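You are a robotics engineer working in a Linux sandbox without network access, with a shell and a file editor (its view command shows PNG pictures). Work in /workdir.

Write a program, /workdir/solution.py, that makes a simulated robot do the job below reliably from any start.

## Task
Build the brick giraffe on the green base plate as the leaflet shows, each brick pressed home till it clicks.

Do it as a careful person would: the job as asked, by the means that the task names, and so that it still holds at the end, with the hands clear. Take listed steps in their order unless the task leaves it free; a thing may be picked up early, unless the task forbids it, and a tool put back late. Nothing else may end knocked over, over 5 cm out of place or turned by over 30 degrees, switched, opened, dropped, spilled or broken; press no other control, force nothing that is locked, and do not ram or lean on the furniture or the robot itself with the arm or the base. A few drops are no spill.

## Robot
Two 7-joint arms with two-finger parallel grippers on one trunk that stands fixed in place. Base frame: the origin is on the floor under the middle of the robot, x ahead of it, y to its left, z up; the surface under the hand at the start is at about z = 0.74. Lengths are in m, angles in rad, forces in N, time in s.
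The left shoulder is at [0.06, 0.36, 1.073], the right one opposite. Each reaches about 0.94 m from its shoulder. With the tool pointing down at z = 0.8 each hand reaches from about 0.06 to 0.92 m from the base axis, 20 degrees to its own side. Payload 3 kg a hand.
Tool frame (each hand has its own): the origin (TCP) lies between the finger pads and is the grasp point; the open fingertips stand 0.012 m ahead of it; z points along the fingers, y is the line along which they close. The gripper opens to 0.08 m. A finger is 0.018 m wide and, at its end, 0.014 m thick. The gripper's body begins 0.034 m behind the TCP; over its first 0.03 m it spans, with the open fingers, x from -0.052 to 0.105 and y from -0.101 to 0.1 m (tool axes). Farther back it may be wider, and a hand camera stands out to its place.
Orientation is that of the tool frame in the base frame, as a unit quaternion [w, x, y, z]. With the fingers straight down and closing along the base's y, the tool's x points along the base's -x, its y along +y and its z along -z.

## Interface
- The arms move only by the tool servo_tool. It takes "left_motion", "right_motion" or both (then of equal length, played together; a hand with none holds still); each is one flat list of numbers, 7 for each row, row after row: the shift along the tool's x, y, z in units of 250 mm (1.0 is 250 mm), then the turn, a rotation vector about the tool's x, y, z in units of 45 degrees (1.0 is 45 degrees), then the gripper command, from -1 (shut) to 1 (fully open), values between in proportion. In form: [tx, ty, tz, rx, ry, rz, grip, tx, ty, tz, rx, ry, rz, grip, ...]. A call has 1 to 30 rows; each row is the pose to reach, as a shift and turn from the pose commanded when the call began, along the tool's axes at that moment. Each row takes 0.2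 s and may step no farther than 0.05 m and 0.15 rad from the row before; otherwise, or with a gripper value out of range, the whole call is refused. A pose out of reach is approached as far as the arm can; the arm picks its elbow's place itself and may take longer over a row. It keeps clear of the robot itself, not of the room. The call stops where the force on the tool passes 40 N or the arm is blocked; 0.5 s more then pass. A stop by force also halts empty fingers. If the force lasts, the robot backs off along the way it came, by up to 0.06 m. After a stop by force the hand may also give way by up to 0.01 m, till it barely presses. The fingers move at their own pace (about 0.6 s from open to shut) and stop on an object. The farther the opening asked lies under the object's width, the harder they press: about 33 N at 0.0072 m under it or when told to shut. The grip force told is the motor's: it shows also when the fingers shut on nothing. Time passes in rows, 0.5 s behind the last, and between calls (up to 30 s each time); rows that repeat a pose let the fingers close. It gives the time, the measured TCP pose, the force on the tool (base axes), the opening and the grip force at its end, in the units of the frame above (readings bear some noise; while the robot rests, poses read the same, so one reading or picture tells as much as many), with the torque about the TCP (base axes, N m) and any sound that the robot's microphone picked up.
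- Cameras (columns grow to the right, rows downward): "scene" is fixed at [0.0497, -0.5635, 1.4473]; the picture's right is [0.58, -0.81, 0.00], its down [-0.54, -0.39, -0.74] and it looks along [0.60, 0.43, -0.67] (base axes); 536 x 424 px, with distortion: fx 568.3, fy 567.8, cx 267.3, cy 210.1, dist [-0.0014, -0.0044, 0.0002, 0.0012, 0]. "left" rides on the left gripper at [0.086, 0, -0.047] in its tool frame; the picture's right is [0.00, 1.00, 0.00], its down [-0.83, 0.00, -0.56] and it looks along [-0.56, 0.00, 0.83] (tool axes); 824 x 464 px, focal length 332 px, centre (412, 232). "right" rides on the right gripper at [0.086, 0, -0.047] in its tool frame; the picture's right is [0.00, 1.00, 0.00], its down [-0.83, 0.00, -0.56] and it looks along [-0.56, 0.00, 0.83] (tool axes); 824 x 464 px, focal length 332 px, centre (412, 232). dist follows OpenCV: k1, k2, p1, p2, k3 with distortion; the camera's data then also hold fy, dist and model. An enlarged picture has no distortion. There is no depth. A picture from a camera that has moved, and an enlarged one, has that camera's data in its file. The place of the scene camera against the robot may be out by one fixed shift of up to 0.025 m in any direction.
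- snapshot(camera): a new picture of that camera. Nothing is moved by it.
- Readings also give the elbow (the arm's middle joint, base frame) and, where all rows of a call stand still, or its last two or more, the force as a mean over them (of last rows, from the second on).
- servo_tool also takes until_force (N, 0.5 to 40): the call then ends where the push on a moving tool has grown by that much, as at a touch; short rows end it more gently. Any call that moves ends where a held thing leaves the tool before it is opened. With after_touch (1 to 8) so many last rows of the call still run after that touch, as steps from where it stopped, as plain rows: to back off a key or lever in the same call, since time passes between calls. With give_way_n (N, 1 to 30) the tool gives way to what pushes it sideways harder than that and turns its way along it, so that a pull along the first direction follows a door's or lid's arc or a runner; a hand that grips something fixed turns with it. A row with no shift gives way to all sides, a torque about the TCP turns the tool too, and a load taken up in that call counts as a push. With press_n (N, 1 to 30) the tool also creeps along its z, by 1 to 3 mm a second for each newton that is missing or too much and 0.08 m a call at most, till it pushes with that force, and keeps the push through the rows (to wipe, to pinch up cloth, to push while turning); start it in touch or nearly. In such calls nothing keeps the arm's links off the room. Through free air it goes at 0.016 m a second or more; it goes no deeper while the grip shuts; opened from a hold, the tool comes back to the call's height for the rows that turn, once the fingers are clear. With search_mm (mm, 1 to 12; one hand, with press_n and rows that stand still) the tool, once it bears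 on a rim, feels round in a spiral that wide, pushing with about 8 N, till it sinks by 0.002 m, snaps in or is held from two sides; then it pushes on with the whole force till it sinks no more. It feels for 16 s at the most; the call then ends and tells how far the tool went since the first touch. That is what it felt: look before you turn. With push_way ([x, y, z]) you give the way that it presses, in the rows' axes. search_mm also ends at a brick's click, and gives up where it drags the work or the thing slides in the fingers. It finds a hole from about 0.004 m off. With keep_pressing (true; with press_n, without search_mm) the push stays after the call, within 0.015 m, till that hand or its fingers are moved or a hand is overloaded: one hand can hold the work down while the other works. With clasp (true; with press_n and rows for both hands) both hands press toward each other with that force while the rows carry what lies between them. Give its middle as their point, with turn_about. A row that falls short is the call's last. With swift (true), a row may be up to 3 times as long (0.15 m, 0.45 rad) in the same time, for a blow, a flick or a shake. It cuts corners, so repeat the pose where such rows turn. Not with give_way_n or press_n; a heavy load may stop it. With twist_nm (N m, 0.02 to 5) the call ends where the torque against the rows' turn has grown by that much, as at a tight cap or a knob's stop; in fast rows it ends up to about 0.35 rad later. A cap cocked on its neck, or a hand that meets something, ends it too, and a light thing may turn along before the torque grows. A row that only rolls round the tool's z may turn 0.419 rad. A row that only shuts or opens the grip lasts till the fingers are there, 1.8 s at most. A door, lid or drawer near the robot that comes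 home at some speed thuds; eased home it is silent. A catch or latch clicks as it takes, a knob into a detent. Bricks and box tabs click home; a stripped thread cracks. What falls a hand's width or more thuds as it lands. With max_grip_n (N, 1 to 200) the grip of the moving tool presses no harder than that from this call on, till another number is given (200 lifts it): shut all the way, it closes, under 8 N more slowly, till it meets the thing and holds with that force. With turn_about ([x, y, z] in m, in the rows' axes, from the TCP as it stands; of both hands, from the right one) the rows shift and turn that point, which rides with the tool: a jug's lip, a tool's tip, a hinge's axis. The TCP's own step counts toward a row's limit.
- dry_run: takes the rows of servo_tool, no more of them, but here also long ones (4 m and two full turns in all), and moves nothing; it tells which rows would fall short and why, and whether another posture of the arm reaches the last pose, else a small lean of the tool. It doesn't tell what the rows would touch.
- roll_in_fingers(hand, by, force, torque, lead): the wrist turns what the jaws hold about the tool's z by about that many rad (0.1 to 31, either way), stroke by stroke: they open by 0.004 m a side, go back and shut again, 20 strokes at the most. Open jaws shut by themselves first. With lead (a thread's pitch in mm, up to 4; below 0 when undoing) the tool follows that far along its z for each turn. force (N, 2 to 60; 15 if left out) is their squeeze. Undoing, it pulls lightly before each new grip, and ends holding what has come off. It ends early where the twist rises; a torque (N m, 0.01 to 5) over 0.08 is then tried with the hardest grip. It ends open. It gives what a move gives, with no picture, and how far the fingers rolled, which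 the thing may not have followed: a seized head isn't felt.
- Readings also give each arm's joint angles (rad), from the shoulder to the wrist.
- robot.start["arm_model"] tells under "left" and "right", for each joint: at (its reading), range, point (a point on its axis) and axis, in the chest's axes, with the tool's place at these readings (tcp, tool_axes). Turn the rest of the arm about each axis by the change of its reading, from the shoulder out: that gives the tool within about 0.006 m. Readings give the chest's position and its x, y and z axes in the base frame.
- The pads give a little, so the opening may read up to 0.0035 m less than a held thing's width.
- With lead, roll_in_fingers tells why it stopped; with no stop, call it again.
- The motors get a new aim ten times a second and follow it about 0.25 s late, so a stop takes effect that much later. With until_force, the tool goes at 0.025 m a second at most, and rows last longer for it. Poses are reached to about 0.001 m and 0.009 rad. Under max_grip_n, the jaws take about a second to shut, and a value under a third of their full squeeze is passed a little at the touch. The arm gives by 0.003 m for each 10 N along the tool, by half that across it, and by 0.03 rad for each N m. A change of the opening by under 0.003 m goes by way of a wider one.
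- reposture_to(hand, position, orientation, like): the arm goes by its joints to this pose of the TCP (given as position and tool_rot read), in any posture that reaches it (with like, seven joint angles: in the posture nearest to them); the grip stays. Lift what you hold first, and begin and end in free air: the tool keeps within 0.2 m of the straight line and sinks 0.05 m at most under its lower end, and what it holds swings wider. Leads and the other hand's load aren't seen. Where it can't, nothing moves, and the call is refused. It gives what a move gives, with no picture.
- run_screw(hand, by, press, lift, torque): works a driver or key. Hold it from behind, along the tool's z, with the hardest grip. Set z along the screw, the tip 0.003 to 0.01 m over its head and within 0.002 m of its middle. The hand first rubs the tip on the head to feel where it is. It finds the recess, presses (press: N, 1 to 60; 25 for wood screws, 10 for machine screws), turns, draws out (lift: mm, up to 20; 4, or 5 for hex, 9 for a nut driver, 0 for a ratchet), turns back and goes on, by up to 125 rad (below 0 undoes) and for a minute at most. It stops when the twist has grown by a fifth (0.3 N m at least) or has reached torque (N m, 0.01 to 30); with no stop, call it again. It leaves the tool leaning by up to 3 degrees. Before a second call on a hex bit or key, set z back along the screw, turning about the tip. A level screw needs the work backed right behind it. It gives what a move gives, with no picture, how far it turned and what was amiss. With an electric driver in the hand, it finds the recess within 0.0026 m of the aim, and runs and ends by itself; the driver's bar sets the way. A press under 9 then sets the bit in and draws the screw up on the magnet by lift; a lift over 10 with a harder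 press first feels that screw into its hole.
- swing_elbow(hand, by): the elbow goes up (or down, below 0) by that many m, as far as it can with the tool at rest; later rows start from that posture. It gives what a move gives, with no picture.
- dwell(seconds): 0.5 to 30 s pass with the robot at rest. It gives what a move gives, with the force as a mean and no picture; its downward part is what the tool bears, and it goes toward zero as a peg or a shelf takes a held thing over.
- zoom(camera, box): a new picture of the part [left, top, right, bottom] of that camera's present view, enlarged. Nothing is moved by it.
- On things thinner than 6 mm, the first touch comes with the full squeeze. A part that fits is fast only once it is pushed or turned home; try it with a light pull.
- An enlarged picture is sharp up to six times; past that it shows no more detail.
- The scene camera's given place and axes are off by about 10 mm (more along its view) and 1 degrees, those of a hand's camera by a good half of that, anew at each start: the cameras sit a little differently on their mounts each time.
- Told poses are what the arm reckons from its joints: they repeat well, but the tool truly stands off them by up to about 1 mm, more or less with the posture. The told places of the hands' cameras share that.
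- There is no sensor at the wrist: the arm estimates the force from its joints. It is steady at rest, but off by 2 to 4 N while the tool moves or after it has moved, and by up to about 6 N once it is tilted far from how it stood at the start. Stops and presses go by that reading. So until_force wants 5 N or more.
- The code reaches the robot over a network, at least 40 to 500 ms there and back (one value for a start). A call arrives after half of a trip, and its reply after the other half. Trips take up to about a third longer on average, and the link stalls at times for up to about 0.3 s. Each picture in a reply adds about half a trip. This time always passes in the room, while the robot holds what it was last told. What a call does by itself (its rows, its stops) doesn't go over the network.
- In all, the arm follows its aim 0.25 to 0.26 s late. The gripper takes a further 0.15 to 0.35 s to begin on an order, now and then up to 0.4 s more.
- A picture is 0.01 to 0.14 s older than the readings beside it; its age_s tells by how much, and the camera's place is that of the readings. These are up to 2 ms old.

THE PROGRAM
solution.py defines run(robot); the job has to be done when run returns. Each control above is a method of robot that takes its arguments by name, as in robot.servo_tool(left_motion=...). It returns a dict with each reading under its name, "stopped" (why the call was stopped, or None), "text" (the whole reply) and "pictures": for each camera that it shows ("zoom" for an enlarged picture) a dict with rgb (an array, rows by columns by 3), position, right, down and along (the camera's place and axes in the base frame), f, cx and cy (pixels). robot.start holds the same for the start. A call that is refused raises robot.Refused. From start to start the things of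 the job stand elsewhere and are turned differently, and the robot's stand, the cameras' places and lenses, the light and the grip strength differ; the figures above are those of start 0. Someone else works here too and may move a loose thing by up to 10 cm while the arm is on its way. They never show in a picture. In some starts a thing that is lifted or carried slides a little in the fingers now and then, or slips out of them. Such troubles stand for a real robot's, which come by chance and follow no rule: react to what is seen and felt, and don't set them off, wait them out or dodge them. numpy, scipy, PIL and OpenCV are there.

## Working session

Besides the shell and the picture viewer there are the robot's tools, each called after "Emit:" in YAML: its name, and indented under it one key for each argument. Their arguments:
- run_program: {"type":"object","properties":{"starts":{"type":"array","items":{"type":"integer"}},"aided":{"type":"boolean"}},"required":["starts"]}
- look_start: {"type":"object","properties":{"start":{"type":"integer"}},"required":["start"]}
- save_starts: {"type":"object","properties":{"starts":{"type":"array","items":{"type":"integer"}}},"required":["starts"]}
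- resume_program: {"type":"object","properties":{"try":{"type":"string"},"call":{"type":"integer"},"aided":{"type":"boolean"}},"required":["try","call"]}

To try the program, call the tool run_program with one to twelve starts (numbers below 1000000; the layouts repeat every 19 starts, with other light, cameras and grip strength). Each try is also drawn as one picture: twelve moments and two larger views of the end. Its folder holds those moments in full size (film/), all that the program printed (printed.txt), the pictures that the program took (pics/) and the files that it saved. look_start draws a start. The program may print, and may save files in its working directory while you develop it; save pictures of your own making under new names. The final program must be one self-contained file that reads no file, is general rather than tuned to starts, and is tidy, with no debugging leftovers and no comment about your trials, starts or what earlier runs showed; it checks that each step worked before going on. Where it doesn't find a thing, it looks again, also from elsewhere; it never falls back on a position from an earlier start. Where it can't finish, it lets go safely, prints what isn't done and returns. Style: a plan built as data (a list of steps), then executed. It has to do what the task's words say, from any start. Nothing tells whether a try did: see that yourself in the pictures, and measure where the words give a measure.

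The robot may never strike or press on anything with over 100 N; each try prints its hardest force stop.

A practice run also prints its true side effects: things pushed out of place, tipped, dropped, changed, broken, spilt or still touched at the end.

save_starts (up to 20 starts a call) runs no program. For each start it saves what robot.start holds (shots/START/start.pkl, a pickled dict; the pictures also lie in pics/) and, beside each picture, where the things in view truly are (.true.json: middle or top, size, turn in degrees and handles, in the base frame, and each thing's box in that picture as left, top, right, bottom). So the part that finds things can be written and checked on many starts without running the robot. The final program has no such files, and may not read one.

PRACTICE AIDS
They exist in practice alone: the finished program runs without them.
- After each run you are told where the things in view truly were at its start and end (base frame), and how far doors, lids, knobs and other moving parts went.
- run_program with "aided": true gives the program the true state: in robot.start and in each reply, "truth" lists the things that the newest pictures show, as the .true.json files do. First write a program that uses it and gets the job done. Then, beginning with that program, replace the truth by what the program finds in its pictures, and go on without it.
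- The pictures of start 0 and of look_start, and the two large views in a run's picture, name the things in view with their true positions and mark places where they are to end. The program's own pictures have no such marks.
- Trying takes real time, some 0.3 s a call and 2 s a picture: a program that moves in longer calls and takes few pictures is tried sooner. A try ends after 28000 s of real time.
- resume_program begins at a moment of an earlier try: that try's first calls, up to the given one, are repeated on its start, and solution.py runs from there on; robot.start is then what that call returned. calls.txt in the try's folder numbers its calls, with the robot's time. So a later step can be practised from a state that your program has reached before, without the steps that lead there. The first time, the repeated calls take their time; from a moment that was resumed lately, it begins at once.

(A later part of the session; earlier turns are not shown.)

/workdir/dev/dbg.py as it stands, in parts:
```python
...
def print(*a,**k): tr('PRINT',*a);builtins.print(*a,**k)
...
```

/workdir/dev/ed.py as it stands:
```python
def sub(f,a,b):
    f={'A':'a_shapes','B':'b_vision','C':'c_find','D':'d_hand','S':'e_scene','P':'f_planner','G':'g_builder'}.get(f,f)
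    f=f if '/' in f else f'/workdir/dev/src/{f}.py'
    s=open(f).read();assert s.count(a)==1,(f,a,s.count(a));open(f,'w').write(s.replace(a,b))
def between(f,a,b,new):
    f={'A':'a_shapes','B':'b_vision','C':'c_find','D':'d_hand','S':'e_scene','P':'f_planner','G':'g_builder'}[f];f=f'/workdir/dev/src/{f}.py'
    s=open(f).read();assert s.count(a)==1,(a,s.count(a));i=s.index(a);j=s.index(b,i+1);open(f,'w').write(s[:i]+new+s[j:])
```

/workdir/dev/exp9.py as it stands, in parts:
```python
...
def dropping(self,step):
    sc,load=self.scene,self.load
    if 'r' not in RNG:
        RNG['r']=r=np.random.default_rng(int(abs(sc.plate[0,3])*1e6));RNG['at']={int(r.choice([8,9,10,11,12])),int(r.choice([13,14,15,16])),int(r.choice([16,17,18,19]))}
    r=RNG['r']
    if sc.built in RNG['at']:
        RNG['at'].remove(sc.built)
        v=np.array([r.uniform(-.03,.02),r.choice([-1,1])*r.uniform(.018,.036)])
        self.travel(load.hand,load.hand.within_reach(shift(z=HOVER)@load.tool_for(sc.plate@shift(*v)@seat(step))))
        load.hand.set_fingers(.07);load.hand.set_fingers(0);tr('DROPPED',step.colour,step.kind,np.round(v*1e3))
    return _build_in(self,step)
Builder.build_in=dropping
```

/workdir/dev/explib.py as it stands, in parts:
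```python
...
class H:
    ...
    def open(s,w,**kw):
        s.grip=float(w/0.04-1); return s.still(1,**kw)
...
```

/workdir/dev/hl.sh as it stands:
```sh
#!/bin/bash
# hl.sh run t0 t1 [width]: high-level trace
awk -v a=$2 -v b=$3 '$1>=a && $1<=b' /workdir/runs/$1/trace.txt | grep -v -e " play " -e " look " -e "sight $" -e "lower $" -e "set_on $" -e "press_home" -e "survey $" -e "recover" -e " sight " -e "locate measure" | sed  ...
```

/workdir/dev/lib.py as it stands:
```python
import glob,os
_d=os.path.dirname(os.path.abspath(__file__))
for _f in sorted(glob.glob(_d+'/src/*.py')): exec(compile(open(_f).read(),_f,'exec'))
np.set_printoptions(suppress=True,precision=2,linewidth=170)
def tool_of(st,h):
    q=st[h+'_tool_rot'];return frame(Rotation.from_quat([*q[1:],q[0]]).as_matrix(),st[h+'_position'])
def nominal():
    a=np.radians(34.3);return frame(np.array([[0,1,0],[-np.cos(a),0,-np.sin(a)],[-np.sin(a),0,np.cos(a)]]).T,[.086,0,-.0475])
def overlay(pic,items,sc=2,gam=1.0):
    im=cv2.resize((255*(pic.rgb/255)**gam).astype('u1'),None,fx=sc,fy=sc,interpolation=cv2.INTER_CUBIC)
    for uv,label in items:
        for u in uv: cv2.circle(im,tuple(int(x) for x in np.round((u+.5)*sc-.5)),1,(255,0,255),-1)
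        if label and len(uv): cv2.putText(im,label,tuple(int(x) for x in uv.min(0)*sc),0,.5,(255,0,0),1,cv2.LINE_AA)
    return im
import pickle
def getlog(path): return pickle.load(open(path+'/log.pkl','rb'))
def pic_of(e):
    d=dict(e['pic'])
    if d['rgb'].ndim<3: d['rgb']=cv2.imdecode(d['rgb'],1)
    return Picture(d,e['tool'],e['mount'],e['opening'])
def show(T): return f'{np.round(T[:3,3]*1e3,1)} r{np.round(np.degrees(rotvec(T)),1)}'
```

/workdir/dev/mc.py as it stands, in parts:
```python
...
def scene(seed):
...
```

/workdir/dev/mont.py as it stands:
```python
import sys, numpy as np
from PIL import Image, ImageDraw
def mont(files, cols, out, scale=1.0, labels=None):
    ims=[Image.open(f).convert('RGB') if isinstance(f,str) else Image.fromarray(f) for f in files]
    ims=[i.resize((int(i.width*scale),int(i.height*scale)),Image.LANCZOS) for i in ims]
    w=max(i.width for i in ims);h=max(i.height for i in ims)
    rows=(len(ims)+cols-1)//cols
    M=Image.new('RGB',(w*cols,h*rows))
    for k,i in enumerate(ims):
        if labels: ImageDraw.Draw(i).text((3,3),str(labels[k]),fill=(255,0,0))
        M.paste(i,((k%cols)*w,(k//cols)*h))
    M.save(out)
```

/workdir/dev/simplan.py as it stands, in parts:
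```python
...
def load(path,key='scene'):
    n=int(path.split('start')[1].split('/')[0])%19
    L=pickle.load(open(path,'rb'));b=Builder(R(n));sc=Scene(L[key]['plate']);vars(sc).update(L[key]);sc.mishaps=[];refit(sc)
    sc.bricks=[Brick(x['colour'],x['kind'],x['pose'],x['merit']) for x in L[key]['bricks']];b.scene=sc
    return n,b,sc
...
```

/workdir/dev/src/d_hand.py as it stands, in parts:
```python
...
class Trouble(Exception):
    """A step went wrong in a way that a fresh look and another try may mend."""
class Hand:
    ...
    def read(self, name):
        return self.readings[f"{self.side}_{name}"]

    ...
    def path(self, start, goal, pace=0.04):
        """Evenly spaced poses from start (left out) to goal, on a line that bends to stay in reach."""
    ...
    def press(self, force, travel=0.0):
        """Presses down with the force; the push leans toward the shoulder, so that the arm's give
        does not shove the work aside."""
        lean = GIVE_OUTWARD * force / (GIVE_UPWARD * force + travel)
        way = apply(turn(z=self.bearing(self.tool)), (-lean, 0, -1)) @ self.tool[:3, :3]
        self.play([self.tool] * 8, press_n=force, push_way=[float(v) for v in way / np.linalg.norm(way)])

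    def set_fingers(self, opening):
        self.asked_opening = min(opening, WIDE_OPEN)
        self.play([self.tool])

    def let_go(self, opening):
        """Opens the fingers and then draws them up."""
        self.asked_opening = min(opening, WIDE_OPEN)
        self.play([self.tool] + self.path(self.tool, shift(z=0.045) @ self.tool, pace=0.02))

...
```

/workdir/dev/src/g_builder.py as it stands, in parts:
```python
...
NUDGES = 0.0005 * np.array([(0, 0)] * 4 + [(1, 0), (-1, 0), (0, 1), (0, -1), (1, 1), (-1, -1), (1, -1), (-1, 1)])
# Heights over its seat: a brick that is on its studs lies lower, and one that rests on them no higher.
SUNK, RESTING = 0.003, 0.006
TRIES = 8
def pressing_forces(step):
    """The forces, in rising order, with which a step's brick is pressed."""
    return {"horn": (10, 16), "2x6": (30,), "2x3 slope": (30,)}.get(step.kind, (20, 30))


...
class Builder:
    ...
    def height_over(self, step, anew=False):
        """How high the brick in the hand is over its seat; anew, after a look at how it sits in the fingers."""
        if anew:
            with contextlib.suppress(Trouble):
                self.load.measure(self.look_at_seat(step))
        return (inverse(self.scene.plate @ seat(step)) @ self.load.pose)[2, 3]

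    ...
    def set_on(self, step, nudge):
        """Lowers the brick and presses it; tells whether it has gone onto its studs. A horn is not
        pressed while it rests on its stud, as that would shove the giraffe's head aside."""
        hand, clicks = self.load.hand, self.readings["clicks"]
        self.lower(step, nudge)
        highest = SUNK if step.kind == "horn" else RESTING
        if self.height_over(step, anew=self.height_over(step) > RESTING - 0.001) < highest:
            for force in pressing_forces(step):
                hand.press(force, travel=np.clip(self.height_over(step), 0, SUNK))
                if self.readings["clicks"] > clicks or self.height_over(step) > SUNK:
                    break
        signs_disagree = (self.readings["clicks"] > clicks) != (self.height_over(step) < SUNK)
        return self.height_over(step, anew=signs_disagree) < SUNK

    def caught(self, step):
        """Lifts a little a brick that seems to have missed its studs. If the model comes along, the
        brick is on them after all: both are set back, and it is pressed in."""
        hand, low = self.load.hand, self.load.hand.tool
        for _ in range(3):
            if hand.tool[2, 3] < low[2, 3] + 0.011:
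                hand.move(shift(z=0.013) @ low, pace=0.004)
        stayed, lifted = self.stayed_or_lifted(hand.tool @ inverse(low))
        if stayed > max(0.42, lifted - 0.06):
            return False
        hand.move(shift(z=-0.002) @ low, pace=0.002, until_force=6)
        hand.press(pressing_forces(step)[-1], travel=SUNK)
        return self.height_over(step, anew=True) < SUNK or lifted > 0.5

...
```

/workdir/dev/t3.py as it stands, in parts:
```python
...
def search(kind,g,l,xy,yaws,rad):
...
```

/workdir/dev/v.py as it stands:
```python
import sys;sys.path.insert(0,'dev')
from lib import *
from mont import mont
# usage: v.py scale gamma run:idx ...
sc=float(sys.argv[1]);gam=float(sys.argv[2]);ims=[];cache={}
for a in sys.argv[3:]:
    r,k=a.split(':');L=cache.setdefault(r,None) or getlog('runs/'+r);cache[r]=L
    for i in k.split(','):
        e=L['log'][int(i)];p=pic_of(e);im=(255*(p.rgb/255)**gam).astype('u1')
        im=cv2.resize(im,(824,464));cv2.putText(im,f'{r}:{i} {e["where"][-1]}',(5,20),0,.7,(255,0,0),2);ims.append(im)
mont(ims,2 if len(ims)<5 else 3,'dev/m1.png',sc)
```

```bash
cd /workdir; sed -n 637,705p runs/024_start75/trace.txt | sed 's/  */ /g' | cut -c1-200
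```

```text
 921.5 carry_out ======== 16 yellow 2x3
 921.5 pick left yellow 2x3 [646.2 143.6 748.5] h-170.4 tilt0.0 up 1.00 grip [ 0. 0. 18.5] h-0.0 tilt0.0 open 0.045 cost 0.00
 925.2 play r 13 [ 460.6 -500.9 1100. ] h0.3 tilt0.1 err [ 0.6 -0.9 0. ] F [ 1.3 -0.3 -1.7] op 0.0439 g 0.0 
 931.8 play l 23 [646.2 144.2 796.4] h-170.2 tilt0.3 err [ 0. 0.6 -0.6] F [0.3 0.8 1.1] op 0.0459 g 0.1 
 931.8 look 74 left f=665
 931.8 locate pinpoint sup 0.80 seen 0.55 [ 0.5 -0.7 0.2] r[-0. -0. -0.3]
 934.6 play l 5 {'until_force': 9} [645.3 143.7 768.1] h-170.6 tilt0.3 err [-0.1 -0.6 1.1] F [0.4 0.3 1.9] op 0.0459 g 0.0 
 936.4 play l 1 [645.3 143.7 768.2] h-170.6 tilt0.3 err [0. 0. 0.1] F [0.5 0. 1.4] op 0.0309 g 32.6 
 936.4 lay_down [660.5 -19.9 748.5] h-92.5 tilt0.0
 940.9 play l 19 [661. -20. 787.6] h-92.9 tilt0.5 err [-0.1 0.1 -0.6] F [ 0.2 -0.5 0.6] op 0.0309 g 33.4 
 943.5 play l 9 {'until_force': 6} [661.4 -20.4 767.8] h-91.9 tilt0.5 err [ 0.3 -0.3 2.6] F [-0.8 0.6 1.5] op 0.0309 g 33.2 STOP stopped in row 9 (left hand): the force on the tool changed by as much 
 945.2 play l 4 [661.1 -19.8 812.2] h-91.9 tilt0.5 err [-0.3 0.6 -0.6] F [ 0.4 -0.1 0.6] op 0.0439 g 0.1 
 945.2 pick right yellow 2x3 [660.8 -20.2 748.5] h-92.5 tilt0.0 up 1.00 grip [-8. 0. 18.5] h180.0 tilt0.0 open 0.046 cost 0.54
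 949.0 play l 14 [ 458.8 343.5 1099.5] h-0.2 tilt0.4 err [-1.2 -0. -0.5] F [-0.1 0.5 1.4] op 0.0439 g 0.1 
 953.7 play r 20 [661.4 -12.9 797. ] h87.6 tilt0.3 err [ 0.2 -0.7 -0. ] F [ 0.9 -0.4 -0.8] op 0.0459 g 0.2 
 953.7 look 75 right f=638
 953.7 locate pinpoint sup 0.85 seen 0.55 [-1.5 0.1 0.1] r[-0. 0. 0.3]
 956.5 play r 5 {'until_force': 9} [660.8 -10.2 766.8] h87.6 tilt0.3 err [-0.5 0.4 -0.2] F [ 0.7 -0.5 -0.6] op 0.0459 g 0.0 
 958.3 play r 1 [660.8 -10.2 766.9] h87.6 tilt0.3 err [0. 0. 0.1] F [ 0.9 -0.8 -1. ] op 0.0309 g 32.9 
 962.9 play r 19 [ 707.1 -143.3 986.4] h-176.1 tilt0.3 err [0.7 0.2 0.6] F [ 1.3 -0.5 -0.7] op 0.0309 g 33.1 
 962.9 sight 
 962.9 look 76 right f=527
 962.9 locate measure sup 0.82 seen 0.47 [ 0.2 -0.7 0.8] r[ 0. 0.1 -0.3]
 962.9 locate sight sup 0.91 seen 0.44 [ 0.1 -0.1 2.1] r[-0. -0. -0.1]
 962.9 -> sight plate [ 690.9 -144. 750.1] h3.7 tilt0.0 grip [-8.6 0.2 17.5] h-179.9 tilt0.3
 962.9 set_on 
 962.9 lower 
 966.1 play r 4 {'until_force': 9} [ 706.5 -142.7 955.6] h-176.2 tilt0.3 err [ 0.3 0.2 -0.5] F [ 0.2 -0.7 -1.4] op 0.0309 g 32.9 
 967.2 play r 2 {'until_force': 9} [ 706.1 -142.5 954.5] h-176.2 tilt0.8 err [-0.3 0.3 -0.1] F [-0.6 -1.1 -0.1] op 0.0309 g 32.6 
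 969.3 play r 6 {'until_force': 6} [ 706.8 -143. 950.1] h-176.2 tilt0.3 err [ 0.7 -0.4 4.5] F [-0.1 -1. -1.5] op 0.0309 g 32.8 STOP stopped in row 6 (right hand): the force on the tool changed by as m
 969.3 -> lower rel [ 0.5 -0.1 3. ] r[ 0.2 0.2 -0. ]
 971.6 play r 8 {'press_n': 20} [ 706.6 -143. 949.9] h-176.2 tilt0.5 err [-0.2 0. -0.2] F [ 1.7 -2. 19.8] op 0.0309 g 33.4 
 973.8 play r 8 {'press_n': 30} [ 706.6 -142.9 949.8] h-176.2 tilt0.7 err [ 0. 0.1 -0.1] F [ 2. -2.3 30.2] op 0.0309 g 33.1 
 973.8 look 77 right f=612
 973.8 locate measure sup 0.79 seen 0.48 [0.1 0. 0.1] r[ 0. 0.2 -0. ]
 973.8 -> set_on True rel [ 0.5 -0. 2.8] r[ 0. -0.2 -0. ]
 973.8 press_home 
 977.0 play r 4 [ 703.6 -144.8 977.8] h-176.3 tilt0.2 err [ -3. -1.9 -17. ] F [ 0.2 -1.4 -2.8] op 0.0439 g 0.1 HEARD thud
 979.3 play r 5 {'until_force': 9} [ 707.4 -142.1 948.2] h-176.2 tilt0.4 err [0.5 0.9 0.2] F [ 0.9 -1.5 -0.6] op 0.0439 g 0.0 
 981.0 play r 1 [ 707.4 -142.2 948.3] h-176.2 tilt0.4 err [ 0. -0.1 0.1] F [ 1.4 -0.9 -0.5] op 0.0 g 25.4 
 983.3 play r 8 {'press_n': 30} [ 706.3 -142.1 944.8] h-176.2 tilt0.7 err [-1.1 0.1 -3.5] F [ 3.6 -1. 29.6] op 0.0 g 25.8 
 986.4 play r 4 [ 703. -143.7 972.2] h-176.2 tilt0.5 err [ -3.3 -1.6 -17.6] F [ 0.9 -0.9 -2.1] op 0.0437 g 0.0 
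 988.8 play r 6 {'until_force': 9} [ 715. -142.1 948.3] h-176.2 tilt0.2 err [0.4 0.4 0.3] F [ 1.5 -1.4 0.9] op 0.0437 g 0.0 
 991.1 play r 1 [ 715. -142.1 948.5] h-176.2 tilt0.2 err [0. 0. 0.2] F [ 1.1 -0.6 0.3] op 0.0 g 22.9 
 993.4 play r 8 {'press_n': 30} [ 713.7 -142.4 944.4] h-176.2 tilt1.0 err [-1.3 -0.3 -4.1] F [ 2.5 -0.8 30.2] op 0.0 g 23.0 
 996.3 play r 4 [ 710.7 -144.3 971.3] h-176.2 tilt0.3 err [ -3. -1.9 -18.1] F [ 1.3 -1. -2.2] op 0.0439 g 0.1 
 998.7 play r 6 {'until_force': 9} [ 699.4 -143. 948.3] h-176.6 tilt0.2 err [0.3 0.5 0.3] F [ 1.8 -1.5 -0.6] op 0.0439 g 0.1 
 1000.5 play r 1 [ 699.4 -143.1 948.4] h-176.6 tilt0.2 err [ 0. -0.1 0.1] F [ 1.4 -0.5 -0.4] op 0.0 g 25.8 
 1002.7 play r 8 {'press_n': 30} [ 697.8 -143.2 944.5] h-176.6 tilt1.2 err [-1.6 -0.1 -3.9] F [ 2.7 -2.6 30.1] op 0.0 g 25.5 
 1005.8 play r 4 [ 695. -144.3 971.5] h-176.6 tilt0.1 err [ -2.8 -1.1 -18. ] F [ 1.3 -0.7 -1.5] op 0.0437 g 0.1 
 1005.8 -> press_home loose 1
 1005.8 carry_out ======== 17 yellow 2x3 slope
 1005.8 pick right yellow 2x3 slope [ 703. -336.9 748.5] h-176.8 tilt0.0 up 1.00 grip [ 0. 0. 18.5] h-0.0 tilt0.0 open 0.045 cost 0.47
 1010.9 play r 15 [ 703.4 -336.6 797.3] h-176.7 tilt0.1 err [0.4 0.3 0.3] F [ 0.7 -0.4 -1.5] op 0.0458 g 0.1 
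 1010.9 look 78 right f=663
 1010.9 locate pinpoint sup 0.76 seen 0.33 [ 0.1 -0.1 -0.1] r[ 0. -0. -0.]
 1013.7 play r 5 {'until_force': 9} [ 702.7 -337.7 767.4] h-176.7 tilt0.1 err [-0.3 -0.9 0.4] F [ 1. -1.3 0. ] op 0.0458 g 0.0 
 1015.4 play r 1 [ 702.6 -337.7 767.3] h-176.7 tilt0.1 err [-0.1 0. -0.1] F [ 0. -1.6 0. ] op 0.0309 g 32.7 
 1022.3 play r 30 [ 716. -140.2 1006.3] h3.8 tilt0.4 err [ 0.8 1.4 -1.2] F [ 0. -0.9 -2.2] op 0.0309 g 33.4 
 1022.3 sight 
 1022.3 look 79 right f=649
 1022.3 locate measure sup 0.79 seen 0.27 [0.3 1. 0.8] r[-0. -0. -0.1]
 1022.3 locate sight sup 0.31 seen 0.57 [-1.8 0.4 0.4] r[0. 0. 0.]
 1022.3 PRINT trouble: the model is not where it was
 1022.3 recover 
 1022.3 lay_down [ 645.9 -422.7 748.5] h53.9 tilt0.0
 1026.5 play r 13 [ 646.3 -422.5 786. ] h53.9 tilt0.5 err [ 0.1 0.1 -0.5] F [ 0.7 -1.1 -0.8] op 0.0309 g 32.3 
 1029.1 play r 9 {'until_force': 6} [ 647.1 -423.1 766.7] h54.1 tilt0.1 err [ 0.9 -0.5 3.2] F [ 1. -1.2 0.6] op 0.0309 g 32.8 STOP stopped in row 9 (right hand): the force on the tool changed by as mu
 1031.0 play r 4 [ 646.6 -423. 810.9] h54.0 tilt0.2 err [-0.5 0.1 -0.8] F [ 0.6 -0.9 -2.2] op 0.0439 g 0.1 
```

```bash
cd /workdir; cat > dev/t50.py <<'EOF'
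import glob,re,sys,numpy as np,collections
rows=[]
for f in sorted(glob.glob('runs/0[12]*/trace.txt')):
    if int(f[5:8])<14: continue
    L=open(f).read().split('\n');step=None
    for i,l in enumerate(L):
        if 'carry_out ====' in l: step=int(l.split()[3])
        if '-> lower' in l:
            z0=float(re.search(r'rel \[([^\]]*)\]',l).group(1).split()[2]);j=i+1;click=False;F=0
            while j<len(L) and '-> set_on' not in L[j] and 'PRINT' not in L[j]:
                click|='click' in L[j]
                m=re.search(r"press_n': (\d+)",L[j])
                if m:F=int(m.group(1))
                j+=1
            if j<len(L) and '-> set_on' in L[j]:
                z1=float(re.search(r'rel \[([^\]]*)\]',L[j]).group(1).split()[2])
                rows.append((f[5:-10],step,z0,z1,click,'click' in L[i-1],'True' in L[j],F,L[j].split()[0]))
print(len(rows))
def hist(v,lo=-3,hi=7):
    c,b=np.histogram(np.clip(v,lo,hi),np.arange(lo,hi+.26,.25));return ' '.join(f'{x:.2f}:{n}' for x,n in zip(b,c) if n)
ck=[r for r in rows if r[4] or r[5]];nc=[r for r in rows if not(r[4] or r[5])]
print('click final',hist([r[3] for r in ck]));print('click sink',hist([r[2]-r[3] for r in ck if not r[5]]));print('click in lower',sum(r[5] for r in ck))
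print('noclick final',hist([r[3] for r in nc]));print('noclick sink',hist([r[2]-r[3] for r in nc]))
for r in nc:
    if r[3]<3.3: print(r)
print('--')
for r in ck:
    if r[3]>1.6: print(r)
print(collections.Counter(r[1] for r in nc), collections.Counter(r[1] for r in ck)[16])
EOF
python3 dev/t50.py; grep -h "> survey" runs/022*/trace.txt | cut -c1-220 | head
```

```text
1332
click final -3.00:7 -2.75:2 -1.75:3 -1.50:3 -1.25:14 -1.00:39 -0.75:81 -0.50:296 -0.25:303 0.00:273 0.25:63 0.50:41 0.75:6 1.00:2 1.25:1
click sink 0.00:1 0.25:3 0.50:8 0.75:7 1.00:9 1.25:3 1.50:3 1.75:2 2.00:3 2.50:15 2.75:115 3.00:458 3.25:222 3.50:110 3.75:38 4.00:34 4.25:23 4.50:12 4.75:4 5.00:4 5.50:2 6.50:1 7.00:7
click in lower 50
noclick final 0.00:1 0.50:1 2.50:2 2.75:5 3.00:11 3.25:9 3.50:32 3.75:38 4.00:49 4.25:16 4.50:20 4.75:5 5.00:4 7.00:5
noclick sink -0.50:3 -0.25:20 0.00:144 0.25:17 0.50:6 0.75:4 1.00:1 2.00:1 3.50:1 7.00:1
('014_start22', 11, 3.1, 2.9, False, False, True, 30, '427.3')
('015_start16', 12, 2.2, 0.1, False, False, True, 30, '953.7')
('015_start16', 16, 3.2, 3.1, False, False, False, 20, '1185.8')
('015_start16', 19, 3.7, 3.1, False, False, False, 10, '1419.6')
('016_start13', 19, 4.4, 3.2, False, False, False, 10, '1587.7')
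('016_start16', 17, 3.6, 3.1, False, False, False, 30, '880.4')
('016_start2', 16, 2.8, 2.7, False, False, True, 30, '907.3')
('016_start2', 16, 2.9, 2.8, False, False, True, 30, '932.6')
('016_start2', 16, 3.2, 3.0, False, False, True, 30, '958.0')
('016_start2', 19, 3.2, 3.1, False, False, False, 10, '1129.1')
('016_start2', 19, 2.8, 2.8, False, False, True, 16, '1178.0')
('016_start2', 19, 3.2, 2.9, False, False, True, 10, '1201.4')
('017_start47', 1, 10.6, 0.6, False, False, True, 30, '181.6')
('021_start70', 9, 3.2, 3.1, False, False, False, 20, '376.8')
('022_start70', 9, 3.5, 3.1, False, False, False, 20, '546.7')
('023_start67', 7, 3.3, 3.1, False, False, False, 30, '501.8')
('024_start67', 8, 3.7, 3.2, False, False, False, 20, '405.4')
('024_start70', 16, 3.2, 3.1, False, False, False, 20, '807.4')
('024_start70', 16, 2.8, 2.7, False, False, True, 30, '829.5')
('024_start75', 16, 3.0, 2.8, False, False, True, 30, '973.8')
--
Counter({18: 35, 19: 17, 9: 14, 1: 14, 16: 14, 6: 12, 13: 12, 8: 10, 11: 9, 0: 9, 5: 9, 12: 8, 14: 6, 2: 6, 15: 5, 7: 5, 3: 5, 4: 3, 17: 3, 10: 2}) 48
  114.3   -> survey plate [556.8 -48.  748.7] h91.3 tilt0.0 stock {('black', None): 3}
  138.4   -> survey plate [575.2 -76.7 749.1] h-161.7 tilt0.0 stock {('black', None): 4}
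  243.1   -> survey plate [575.6 -77.8 749.1] h-161.7 tilt0.0 stock {('black', None): 5}
  472.9   -> survey plate [576.6 -77.5 749.1] h-162.3 tilt0.0 stock {('black', None): 2}
   82.5   -> survey plate [ 619.3 -155.2  748.5] h100.7 tilt0.0 stock {('black', None): 1}
   99.2   -> survey plate [ 504.2 -146.6  749. ] h-4.0 tilt0.0 stock {('black', None): 1}
   91.2   -> survey plate [ 607.2 -148.1  749.2] h91.6 tilt0.0 stock {('black', None): 2}
   91.6   -> survey plate [611.2 -53.  748.6] h49.6 tilt0.0 stock {('black', None): 2}
  185.5   -> survey plate [611.4 -53.  748.6] h49.8 tilt0.0 stock {('black', None): 2}
  600.3   -> survey plate [608.2 -51.  748.6] h50.1 tilt0.0 stock {('black', None): 2}
```

```bash
cd /workdir; python3 - <<'EOF'
import sys;sys.path.insert(0,'dev')
from ed import *
sub('G','''# Heights over its seat: a brick that is on its studs lies lower, and one that rests on them no higher.
SUNK, RESTING = 0.003, 0.006''','''# The greatest heights over its seat of a brick that is home, that has found its studs, and that rests on them.
HOME, SUNK, RESTING = 0.0019, 0.003, 0.006''')
sub('G','''        signs_disagree = (self.readings["clicks"] > clicks) != (self.height_over(step) < SUNK)
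        return self.height_over(step, anew=signs_disagree) < SUNK''','''        clicked = self.readings["clicks"] > clicks
        signs_disagree = clicked != (self.height_over(step) < HOME)
        return self.height_over(step, anew=signs_disagree) < (SUNK if clicked else HOME)''')
sub('G','''        return self.height_over(step, anew=True) < SUNK or lifted > 0.5''','''        return self.height_over(step, anew=True) < HOME or lifted > 0.5''')
sub('G','''                hand.set_fingers(0)
                hand.press(pressing_forces(step)[-1])
            hand.let_go(opening)''','''                hand.set_fingers(0)
                if not load.gripped:
                    hand.let_go(opening)
                    self.scene.built -= 1
                    raise Trouble("the brick did not stay on its studs")
                hand.press(pressing_forces(step)[-1])
            hand.let_go(opening)''')
EOF
for r in 63 67 61; do echo == $r; grep -n -E "DROPPED|PRINT" runs/024_start$r/trace.txt | cut -c1-120 | head -12; done
```

```text
== 63
324:  369.9 DROPPED brown 2x2 [-22.  19.]
326:  370.9 PRINT   trouble: the brick slipped out of the fingers
460:  544.2 DROPPED yellow 2x2 [  8. -34.]
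462:  545.2 PRINT   trouble: the brick slipped out of the fingers
520:  678.9 PRINT   trouble: no yellow 2x2 can be taken
576:  818.3 PRINT   trouble: no yellow 2x2 can be taken
632:  967.7 PRINT   trouble: no yellow 2x2 can be taken
688: 1110.3 PRINT   trouble: no yellow 2x2 can be taken
743: 1247.1 PRINT   trouble: no yellow 2x2 can be taken
798: 1383.8 PRINT   trouble: no yellow 2x2 can be taken
854: 1517.9 PRINT   trouble: no yellow 2x2 can be taken
856: 1529.9 PRINT not done: leaflet step 9, yellow 2x2
== 67
368:  469.7 DROPPED yellow 2x2 slope [ 16. -29.]
370:  471.2 PRINT   trouble: the brick slipped out of the fingers
599:  749.2 PRINT   trouble: the left hand did not get where it was sent
685:  896.7 DROPPED yellow 2x2 [-16.  35.]
687:  898.0 PRINT   trouble: the brick slipped out of the fingers
769: 1037.8 PRINT   trouble: the brick slipped out of the fingers
801: 1122.9 PRINT   trouble: the fingers met something on the way down
918: 1284.0 DROPPED black horn [ 12. -23.]
920: 1285.4 PRINT   trouble: the brick slipped out of the fingers
1071: 1562.9 PRINT   trouble: no black horn is to be seen
1202: 1749.7 PRINT   trouble: no black horn is to be seen
1333: 1934.1 PRINT   trouble: no black horn is to be seen
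== 61
170:  218.5 PRINT   trouble: the brick slipped out of the fingers
289:  360.7 PRINT   trouble: the brick slipped out of the fingers
385:  516.2 DROPPED yellow 2x2 slope [-9. 21.]
387:  517.4 PRINT   trouble: the brick slipped out of the fingers
594:  789.4 DROPPED yellow 2x3 [-26. -20.]
596:  790.4 PRINT   trouble: the brick slipped out of the fingers
680:  920.6 DROPPED black horn [-19.  23.]
682:  921.7 PRINT   trouble: the brick slipped out of the fingers
826: 1133.5 PRINT   trouble: no black horn is to be seen
917: 1283.8 PRINT   trouble: no black horn is to be seen
1015: 1441.9 PRINT   trouble: no black horn is to be seen
1086: 1558.3 PRINT   trouble: no black horn is to be seen
```

```bash
cd /workdir; dev/hl.sh 024_start63 544 830 230; echo; dev/hl.sh 024_start61 920 1140 200 | cut -c1-200;  echo; dev/hl.sh 024_start67 1284 1570 200 | head -40
```

```text
 544.2 DROPPED yellow 2x2 [ 8. -34.]
 545.2 PRINT trouble: the brick slipped out of the fingers
 561.2 -> survey plate [ 486.5 -112.2 748.8] h-175.8 t0.0 stock {('black', None): 2}
 561.2 carry_out ======== 15 yellow 2x2
 561.2 pick left black horn [480.1 -5.3 748.8] h-0.0 t0.0 up 1.00 grip [ 0. 0. 18.5] h-0.0 t11.5 open 0.030 cost 0.20
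 592.1 locate pinpoint sup 0.79 seen 0.14 [ 1. -0.4 -0.2] r[ 0. -0. 3.4]
 595.9 lay_down [473.3 165.1 748.8] h-5.2 t0.0
 604.1 pick right yellow 2x3 [ 579.9 -282.2 748.8] h25.9 t0.0 up 1.00 grip [ 0. 0. 18.5] h-0.0 t0.0 open 0.045 cost 0.00
 618.2 locate pinpoint sup 0.85 seen 0.55 [0.8 0.5 0. ] r[-0. -0. 0.1]
 622.6 lay_down [ 431.9 -388.5 748.8] h55.7 t0.0
 629.3 pick left yellow 2x3 slope [430.1 165.3 748.8] h91.9 t0.0 up 1.00 grip [-18.8 0. 22.5] h180.0 t0.0 open 0.046 cost 0.45
 645.0 locate pinpoint sup 0.79 seen 0.33 [-1.1 -0.1 -0.1] r[ 0. -0. -0.1]
 649.3 lay_down [487.6 225. 748.8] h102.3 t0.0
 656.0 pick left black horn [524.2 451.7 739.8] h-0.0 t0.0 up 1.00 grip [ 0. 0. 18.5] h-0.0 t0.0 open 0.030 cost 0.00
 666.8 locate pinpoint sup 0.76 seen 0.14 [ 0.5 0.5 -0.2] r[-0. 0. -3.4]
 670.6 lay_down [429.5 165. 748.8] h-88.0 t0.0
 678.9 PRINT trouble: no yellow 2x2 can be taken
 701.0 -> survey plate [ 486.5 -112.2 748.8] h-175.8 t0.0 stock {('black', None): 2}
 701.0 carry_out ======== 15 yellow 2x2
 701.0 pick left black horn [473.7 165.5 748.8] h-0.0 t0.0 up 1.00 grip [ 0. 0. 18.5] h-0.0 t0.0 open 0.030 cost 0.00
 730.9 locate pinpoint sup 0.74 seen 0.14 [-1. -1.4 -0.7] r[ 0. -0. 3.4]
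 734.9 lay_down [401.5 210.1 748.8] h-83.9 t0.0
 742.6 pick left yellow 2x3 slope [488.5 226.6 748.8] h102.7 t0.0 up 1.00 grip [-11.8 0. 18.5] h180.0 t0.0 open 0.046 cost 0.00
 752.7 locate pinpoint sup 0.76 seen 0.33 [-1.1 0.4 -0.2] r[ 0. -0. 0.1]
 757.1 lay_down [459.9 135.3 748.8] h-149.2 t0.0
 767.1 pick left black horn [429.2 165.9 748.8] h-0.0 t0.0 up 1.00 grip [ 0. 0. 18.5] h-0.0 t0.0 open 0.030 cost 0.00
 780.3 locate pinpoint sup 0.77 seen 0.14 [ 0.9 -0.6 -0.6] r[ 0. 0. -3.4]
 784.0 lay_down [459.9 240. 748.8] h-76.9 t0.0
 790.5 pick right yellow 2x3 [ 432. -389.7 748.8] h55.6 t0.0 up 1.00 grip [ 0. 0. 18.5] h-0.0 t0.0 open 0.045 cost 0.00
 807.4 locate pinpoint sup 0.87 seen 0.55 [ 0.3 -0.3 -0. ] r[-0. -0. 0.]
 811.8 lay_down [ 518.2 -388.3 748.8] h56.6 t0.0
 818.3 PRINT trouble: no yellow 2x2 can be taken

 920.6 DROPPED black horn [-19. 23.]
 921.7 PRINT trouble: the brick slipped out of the fingers
 940.0 inspect black None [292. 21. 750.] up 1.00 m0.000
 976.1 -> inspect []
 976.1 inspect black None [289. 237. 750.] up 1.00 m0.000
 979.2 -> inspect []
 1019.5 inspect black None [ 306. -354. 750.] up 1.00 m0.000
 1021.9 -> inspect []
 1021.9 inspect black None [ 309. -427. 750.] up 1.00 m0.000
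 1024.5 -> inspect ['black None [ 301. -471. 750.] up 1.00 m0.000']
 1031.8 inspect black None [ 303. -240. 750.] up 1.00 m0.000
 1038.4 -> inspect []
 1038.4 inspect black None [ 295. -340. 750.] up 1.00 m0.000
 1041.0 -> inspect ['black None [ 302. -380. 750.] up 1.00 m0.000']
 1041.0 inspect black None [ 302. -380. 750.] up 1.00 m0.000
 1043.2 -> inspect ['black None [ 301. -418. 750.] up 1.00 m0.000']
 1043.2 inspect black None [ 301. -418. 750.] up 1.00 m0.000
 1045.4 -> inspect []
 1051.6 inspect black None [247. -14. 750.] up 1.00 m0.000
 1058.1 -> inspect []
 1058.1 inspect black None [294. 38. 750.] up 1.00 m0.000
 1066.4 -> inspect []
 1066.4 inspect black None [292. 88. 750.] up 1.00 m0.000
 1068.7 -> inspect []
 1068.7 inspect black None [ 256. -143. 750.] up 1.00 m0.000
 1076.6 -> inspect []
 1076.6 inspect black None [297. 1. 750.] up 1.00 m0.000
 1084.6 -> inspect []
 1084.6 inspect black None [ 265. -234. 750.] up 1.00 m0.000
 1092.6 -> inspect []
 1098.0 inspect black None [ 281. -290. 750.] up 1.00 m0.000
 1102.9 -> inspect []
 1102.9 inspect black None [ 284. -365. 750.] up 1.00 m0.000
 1105.5 -> inspect ['black None [ 292. -409. 750.] up 1.00 m0.000']
 1105.5 inspect black None [ 292. -409. 750.] up 1.00 m0.000
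 1107.9 -> inspect []
 1107.9 -> survey plate [481.1 47.8 748.6] h27.6 t0.0 stock {('black', 'horn'): -1, ('black', None): 5}
 1107.9 carry_out ======== 18 black horn
 1107.9 pick left black horn [590.7 354.1 748.6] h-0.0 t0.0 up 1.00 grip [ 0. 0. 18.5] h-90.0 t0.0 open 0.030 cost 0.57
 1114.4 locate pinpoint sup 0.81 seen 0.14 [-0.6 -1.9 -0.2] r[ 0. 0. -3.4]
 1128.7 -> lower rel [ 0.7 -0.4 -0.2] r[-0. 0.2 -0.1]
 1131.0 -> set_on True rel [ 0.5 -0.2 -0.3] r[-0.3 -0. -0.1]
 1133.5 carry_out ======== 19 black horn
 1133.5 PRINT trouble: no black horn is to be seen

 1284.0 DROPPED black horn [ 12. -23.]
 1285.4 PRINT trouble: the brick slipped out of the fingers
 1306.6 inspect black None [ 652. -175. 750.] up 1.00 m0.000
 1343.3 -> inspect []
 1393.1 inspect black None [ 190. -265. 750.] up 1.00 m0.000
 1396.4 -> inspect []
 1396.4 inspect black None [ 185. -200. 750.] up 1.00 m0.000
 1402.7 -> inspect []
 1402.7 inspect black None [ 236. -398. 750.] up 1.00 m0.000
 1411.6 -> inspect []
 1411.6 inspect black None [ 249. -476. 750.] up 1.00 m0.000
 1414.8 -> inspect ['black None [ 255. -525. 750.] up 1.00 m0.000']
 1414.8 inspect black None [ 255. -525. 750.] up 1.00 m0.000
 1417.0 -> inspect []
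 1417.0 inspect black None [ 184. -445. 750.] up 1.00 m0.000
 1420.5 -> inspect []
 1425.8 inspect black None [188. -98. 750.] up 1.00 m0.000
 1429.4 -> inspect []
 1429.4 inspect black None [243. -59. 750.] up 1.00 m0.000
 1434.2 -> inspect ['black None [235. -11. 750.] up 1.00 m0.000']
 1434.2 inspect black None [235. -11. 750.] up 1.00 m0.000
 1438.1 -> inspect []
 1438.1 inspect black None [187. -55. 750.] up 1.00 m0.000
 1442.7 -> inspect []
 1442.7 inspect black None [242. 26. 750.] up 1.00 m0.000
 1451.3 -> inspect []
 1451.3 inspect black None [ 250. -374. 750.] up 1.00 m0.000
 1460.8 -> inspect []
 1467.4 inspect black None [ 166. -113. 750.] up 1.00 m0.000
 1475.7 -> inspect []
 1475.7 inspect black None [232. -46. 750.] up 1.00 m0.000
 1480.1 -> inspect []
 1480.1 inspect black None [190. -82. 750.] up 1.00 m0.000
 1486.0 -> inspect []
 1486.0 inspect black None [240. 4. 750.] up 1.00 m0.000
 1500.0 -> inspect []
 1500.0 inspect black None [183. 63. 750.] up 1.00 m0.000
 1509.7 -> inspect []
 1509.7 inspect black None [ 171. -101. 750.] up 1.00 m0.000
 1518.5 -> inspect []
```

```bash
cd /workdir; sed -n 682,720p runs/024_start61/trace.txt | grep look | head -12 | tr -s ' ' | tr '\n' ';'; echo; sed -n 920,990p runs/024_start67/trace.txt | grep look | tr -s ' '| head -12 | tr '\n' ';'; echo;  sed -n 462,480p runs/024_start63/trace.txt | grep look | tr -s ' '| tr '\n' ';'; sed -n 680,684p runs/024_start61/trace.txt | cut -c1-200;  sed -n 916,921p runs/024_start67/trace.txt | cut -c1-200
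```

```text
 927.1 look 86 left f=332; 929.8 look 87 left f=332; 932.4 look 88 left f=332; 940.0 look 89 right f=332; 976.1 look 90 left f=332; 979.2 look 91 left f=332; 983.1 look 92 left f=332; 988.2 look 93 left f=332; 992.8 look 94 left f=332; 1001.9 look 95 right f=332; 1009.5 look 96 left f=332; 1012.2 look 97 left f=332;
 1294.2 look 113 left f=332; 1297.1 look 114 left f=332; 1303.5 look 115 right f=332; 1306.6 look 116 right f=332; 1343.3 look 117 right f=332; 1353.4 look 118 right f=332; 1359.3 look 119 right f=332; 1365.3 look 120 right f=332; 1372.7 look 121 right f=332; 1376.6 look 122 right f=332; 1384.2 look 123 left f=332; 1387.1 look 124 left f=332;
 550.7 look 53 left f=332; 553.1 look 54 left f=332; 558.8 look 55 right f=332; 561.2 look 56 right f=332; 592.1 look 57 left f=1056;  920.6 DROPPED black horn [-19.  23.]
  921.7     play l 2  [ 492.7   44.6 1024.8] h-62.3 tilt0.2 err [ 0.6  0.8 -0.5] F [-2.2  1.5 -0.7] op 0.0 g 28.1  
  921.7 PRINT   trouble: the brick slipped out of the fingers
  921.7 recover 
  923.8     play l 4  [ 492.2   44.4 1070.2] h-62.3 tilt0.2 err [-0.5 -0.2  0.4] F [-1.2  1.2 -0.9] op 0.0281 g 0.1  
 1282.3     play l 1  [ 374.5 -113.  1023. ] h151.0 tilt0.2 err [0.1 0.3 0.1] F [ 0.3  0.6 -1.6] op 0.0696 g 0.0  HEARD thud, thud
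 1284.0     play l 1  [ 374.5 -113.1 1023. ] h151.0 tilt0.2 err [ 0.  -0.1  0. ] F [ 0.2  0.7 -1.6] op 0.0 g 24.9  
 1284.0 DROPPED black horn [ 12. -23.]
 1285.4     play l 2  [ 403.4 -113.1 1024.8] h151.5 tilt0.6 err [0.5 0.2 0.4] F [-0.5  0.9 -2.1] op 0.0 g 24.4  
 1285.4 PRINT   trouble: the brick slipped out of the fingers
 1285.4 recover 
```

```bash
cd /workdir; python3 dev/v.py 0.75 0.7 024_start61:87,88,92,93,94,95 024_start67:114,115,116,118,119,120
```

```text
(no output)
```

View /workdir/dev/m1.png

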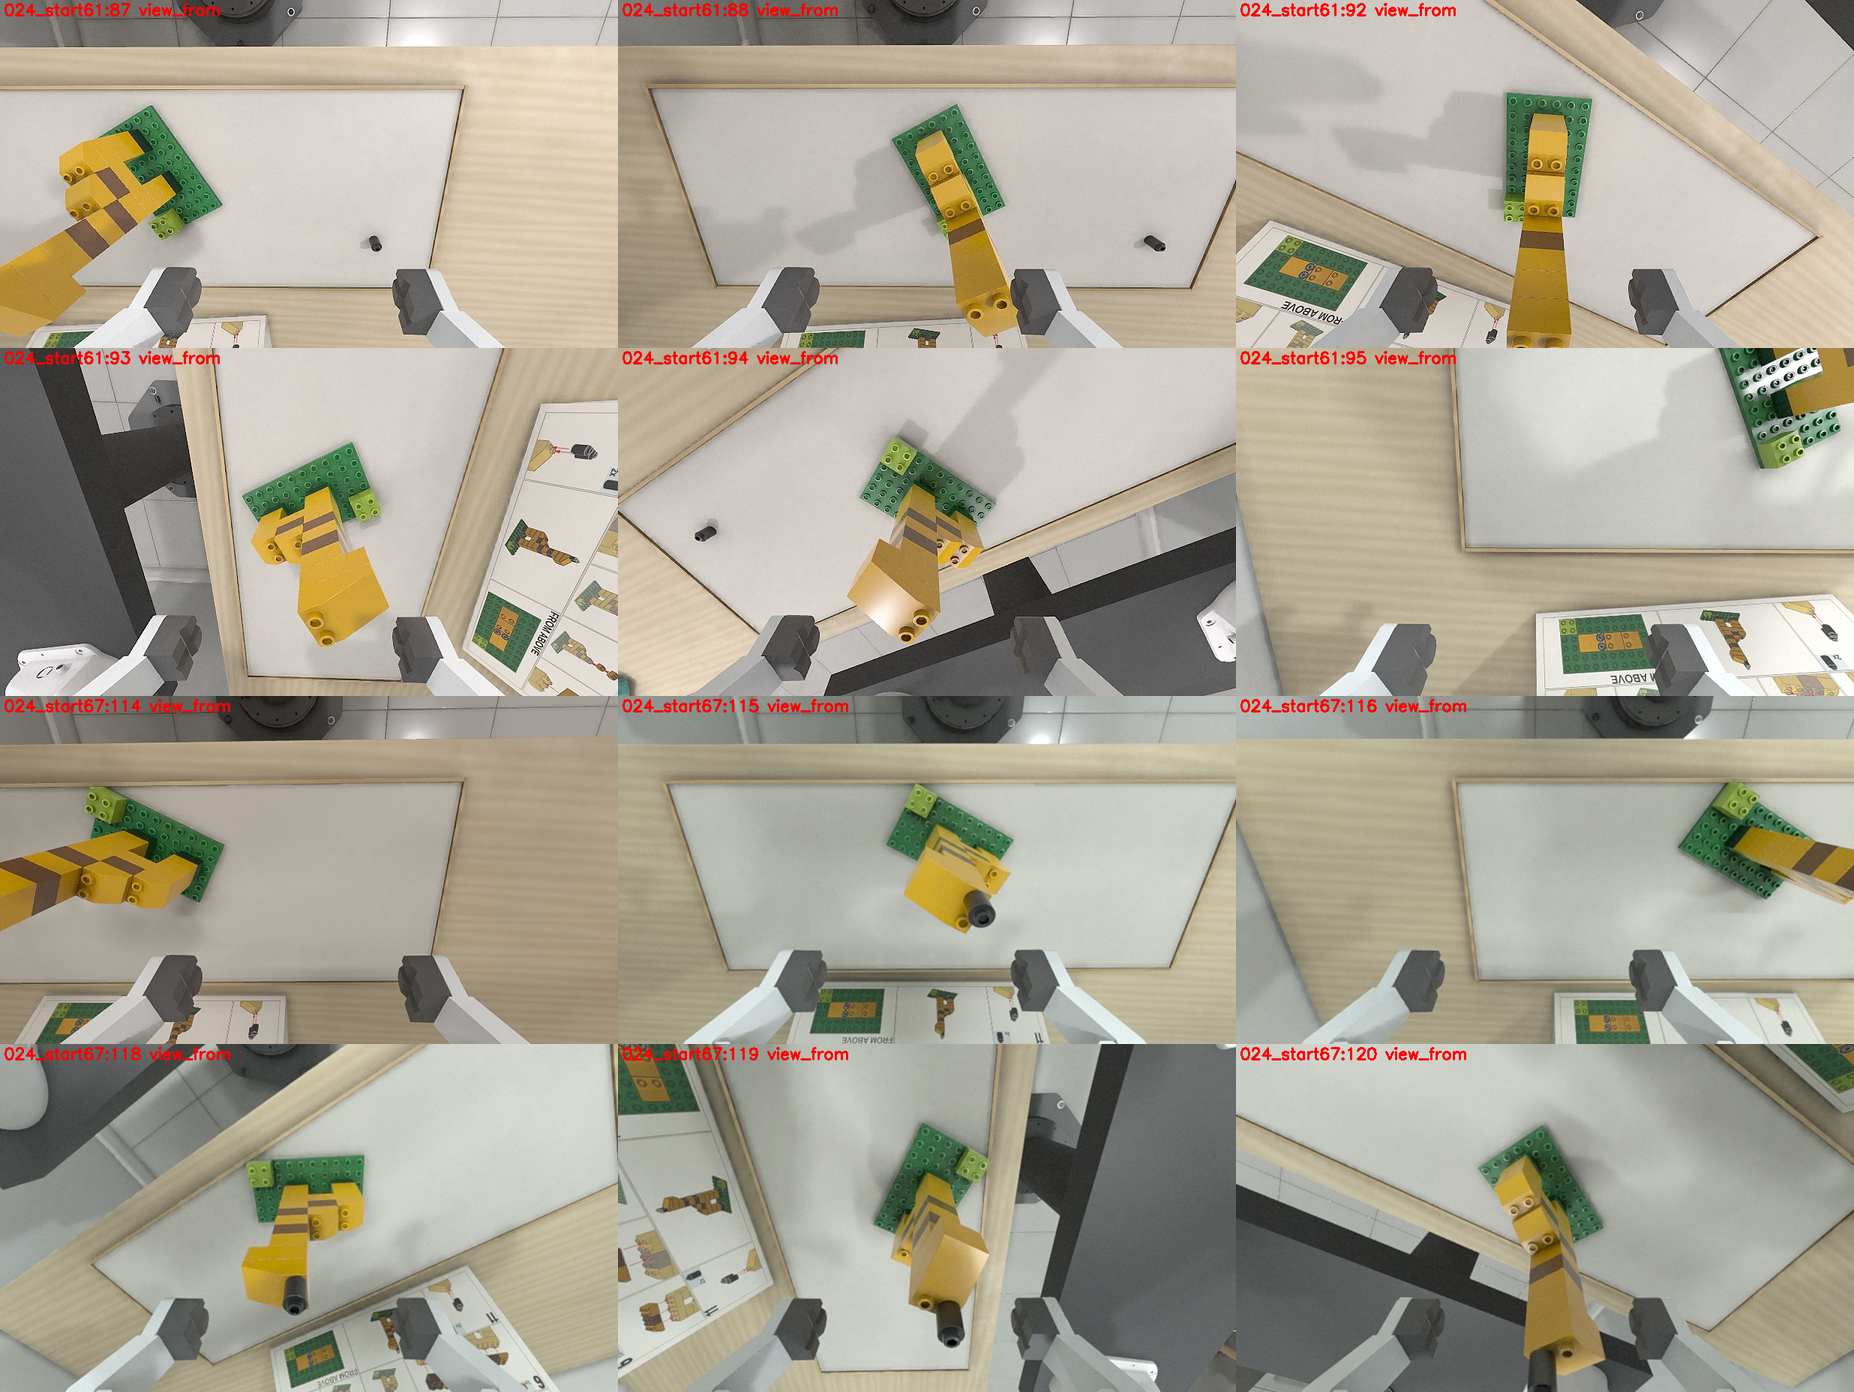

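```bash
cd /workdir; ls runs/024_start61/film runs/024_start61/pics | head -40; grep -n "HEARD thud" runs/024_start61/trace.txt | cut -c1-170; cat runs/024_start61/printed.txt | head -5
```

```text
runs/024_start61/film:
00_0s.png
01_59s.png
02_121s.png
03_195s.png
04_318s.png
05_498s.png
06_696s.png
07_930s.png
08_1148s.png
09_1418s.png
10_1749s.png
11_2068s.png

runs/024_start61/pics:
000_left.json
000_left.png
000_right.json
000_right.png
000_scene.json
000_scene.png
004_left.json
004_left.png
005_right.json
005_right.png
009_right.json
009_right.png
012_right.json
012_right.png
014_right.json
014_right.png
017_right.json
017_right.png
023_left.json
023_left.png
026_left.json
026_left.png
030_left.json
030_left.png
033_left.json
288:  360.7     play l 26  [499.3  89.9 889. ] h-33.4 tilt0.3 err [31.7 51.5 -1.8] F [-2.1  1.3 -0.4] op 0.0 g 27.4 STOP stopped in row 19 (left hand): the held thing lef
592:  787.7     play r 1  [480.4  26.  985.4] h27.8 tilt0.1 err [ 0.  -0.1  0. ] F [ 0.2 -0.8  0.9] op 0.0699 g 0.0  HEARD thud
678:  918.8     play l 1  [ 465.1   55.5 1025.3] h-62.3 tilt0.2 err [0.1 0.4 0. ] F [-0.9  1.1  0.1] op 0.0703 g 0.0  HEARD thud, thud, thud
  trouble: the brick slipped out of the fingers
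  trouble: the brick slipped out of the fingers
  trouble: the brick slipped out of the fingers
  trouble: the brick slipped out of the fingers
  trouble: the brick slipped out of the fingers
```

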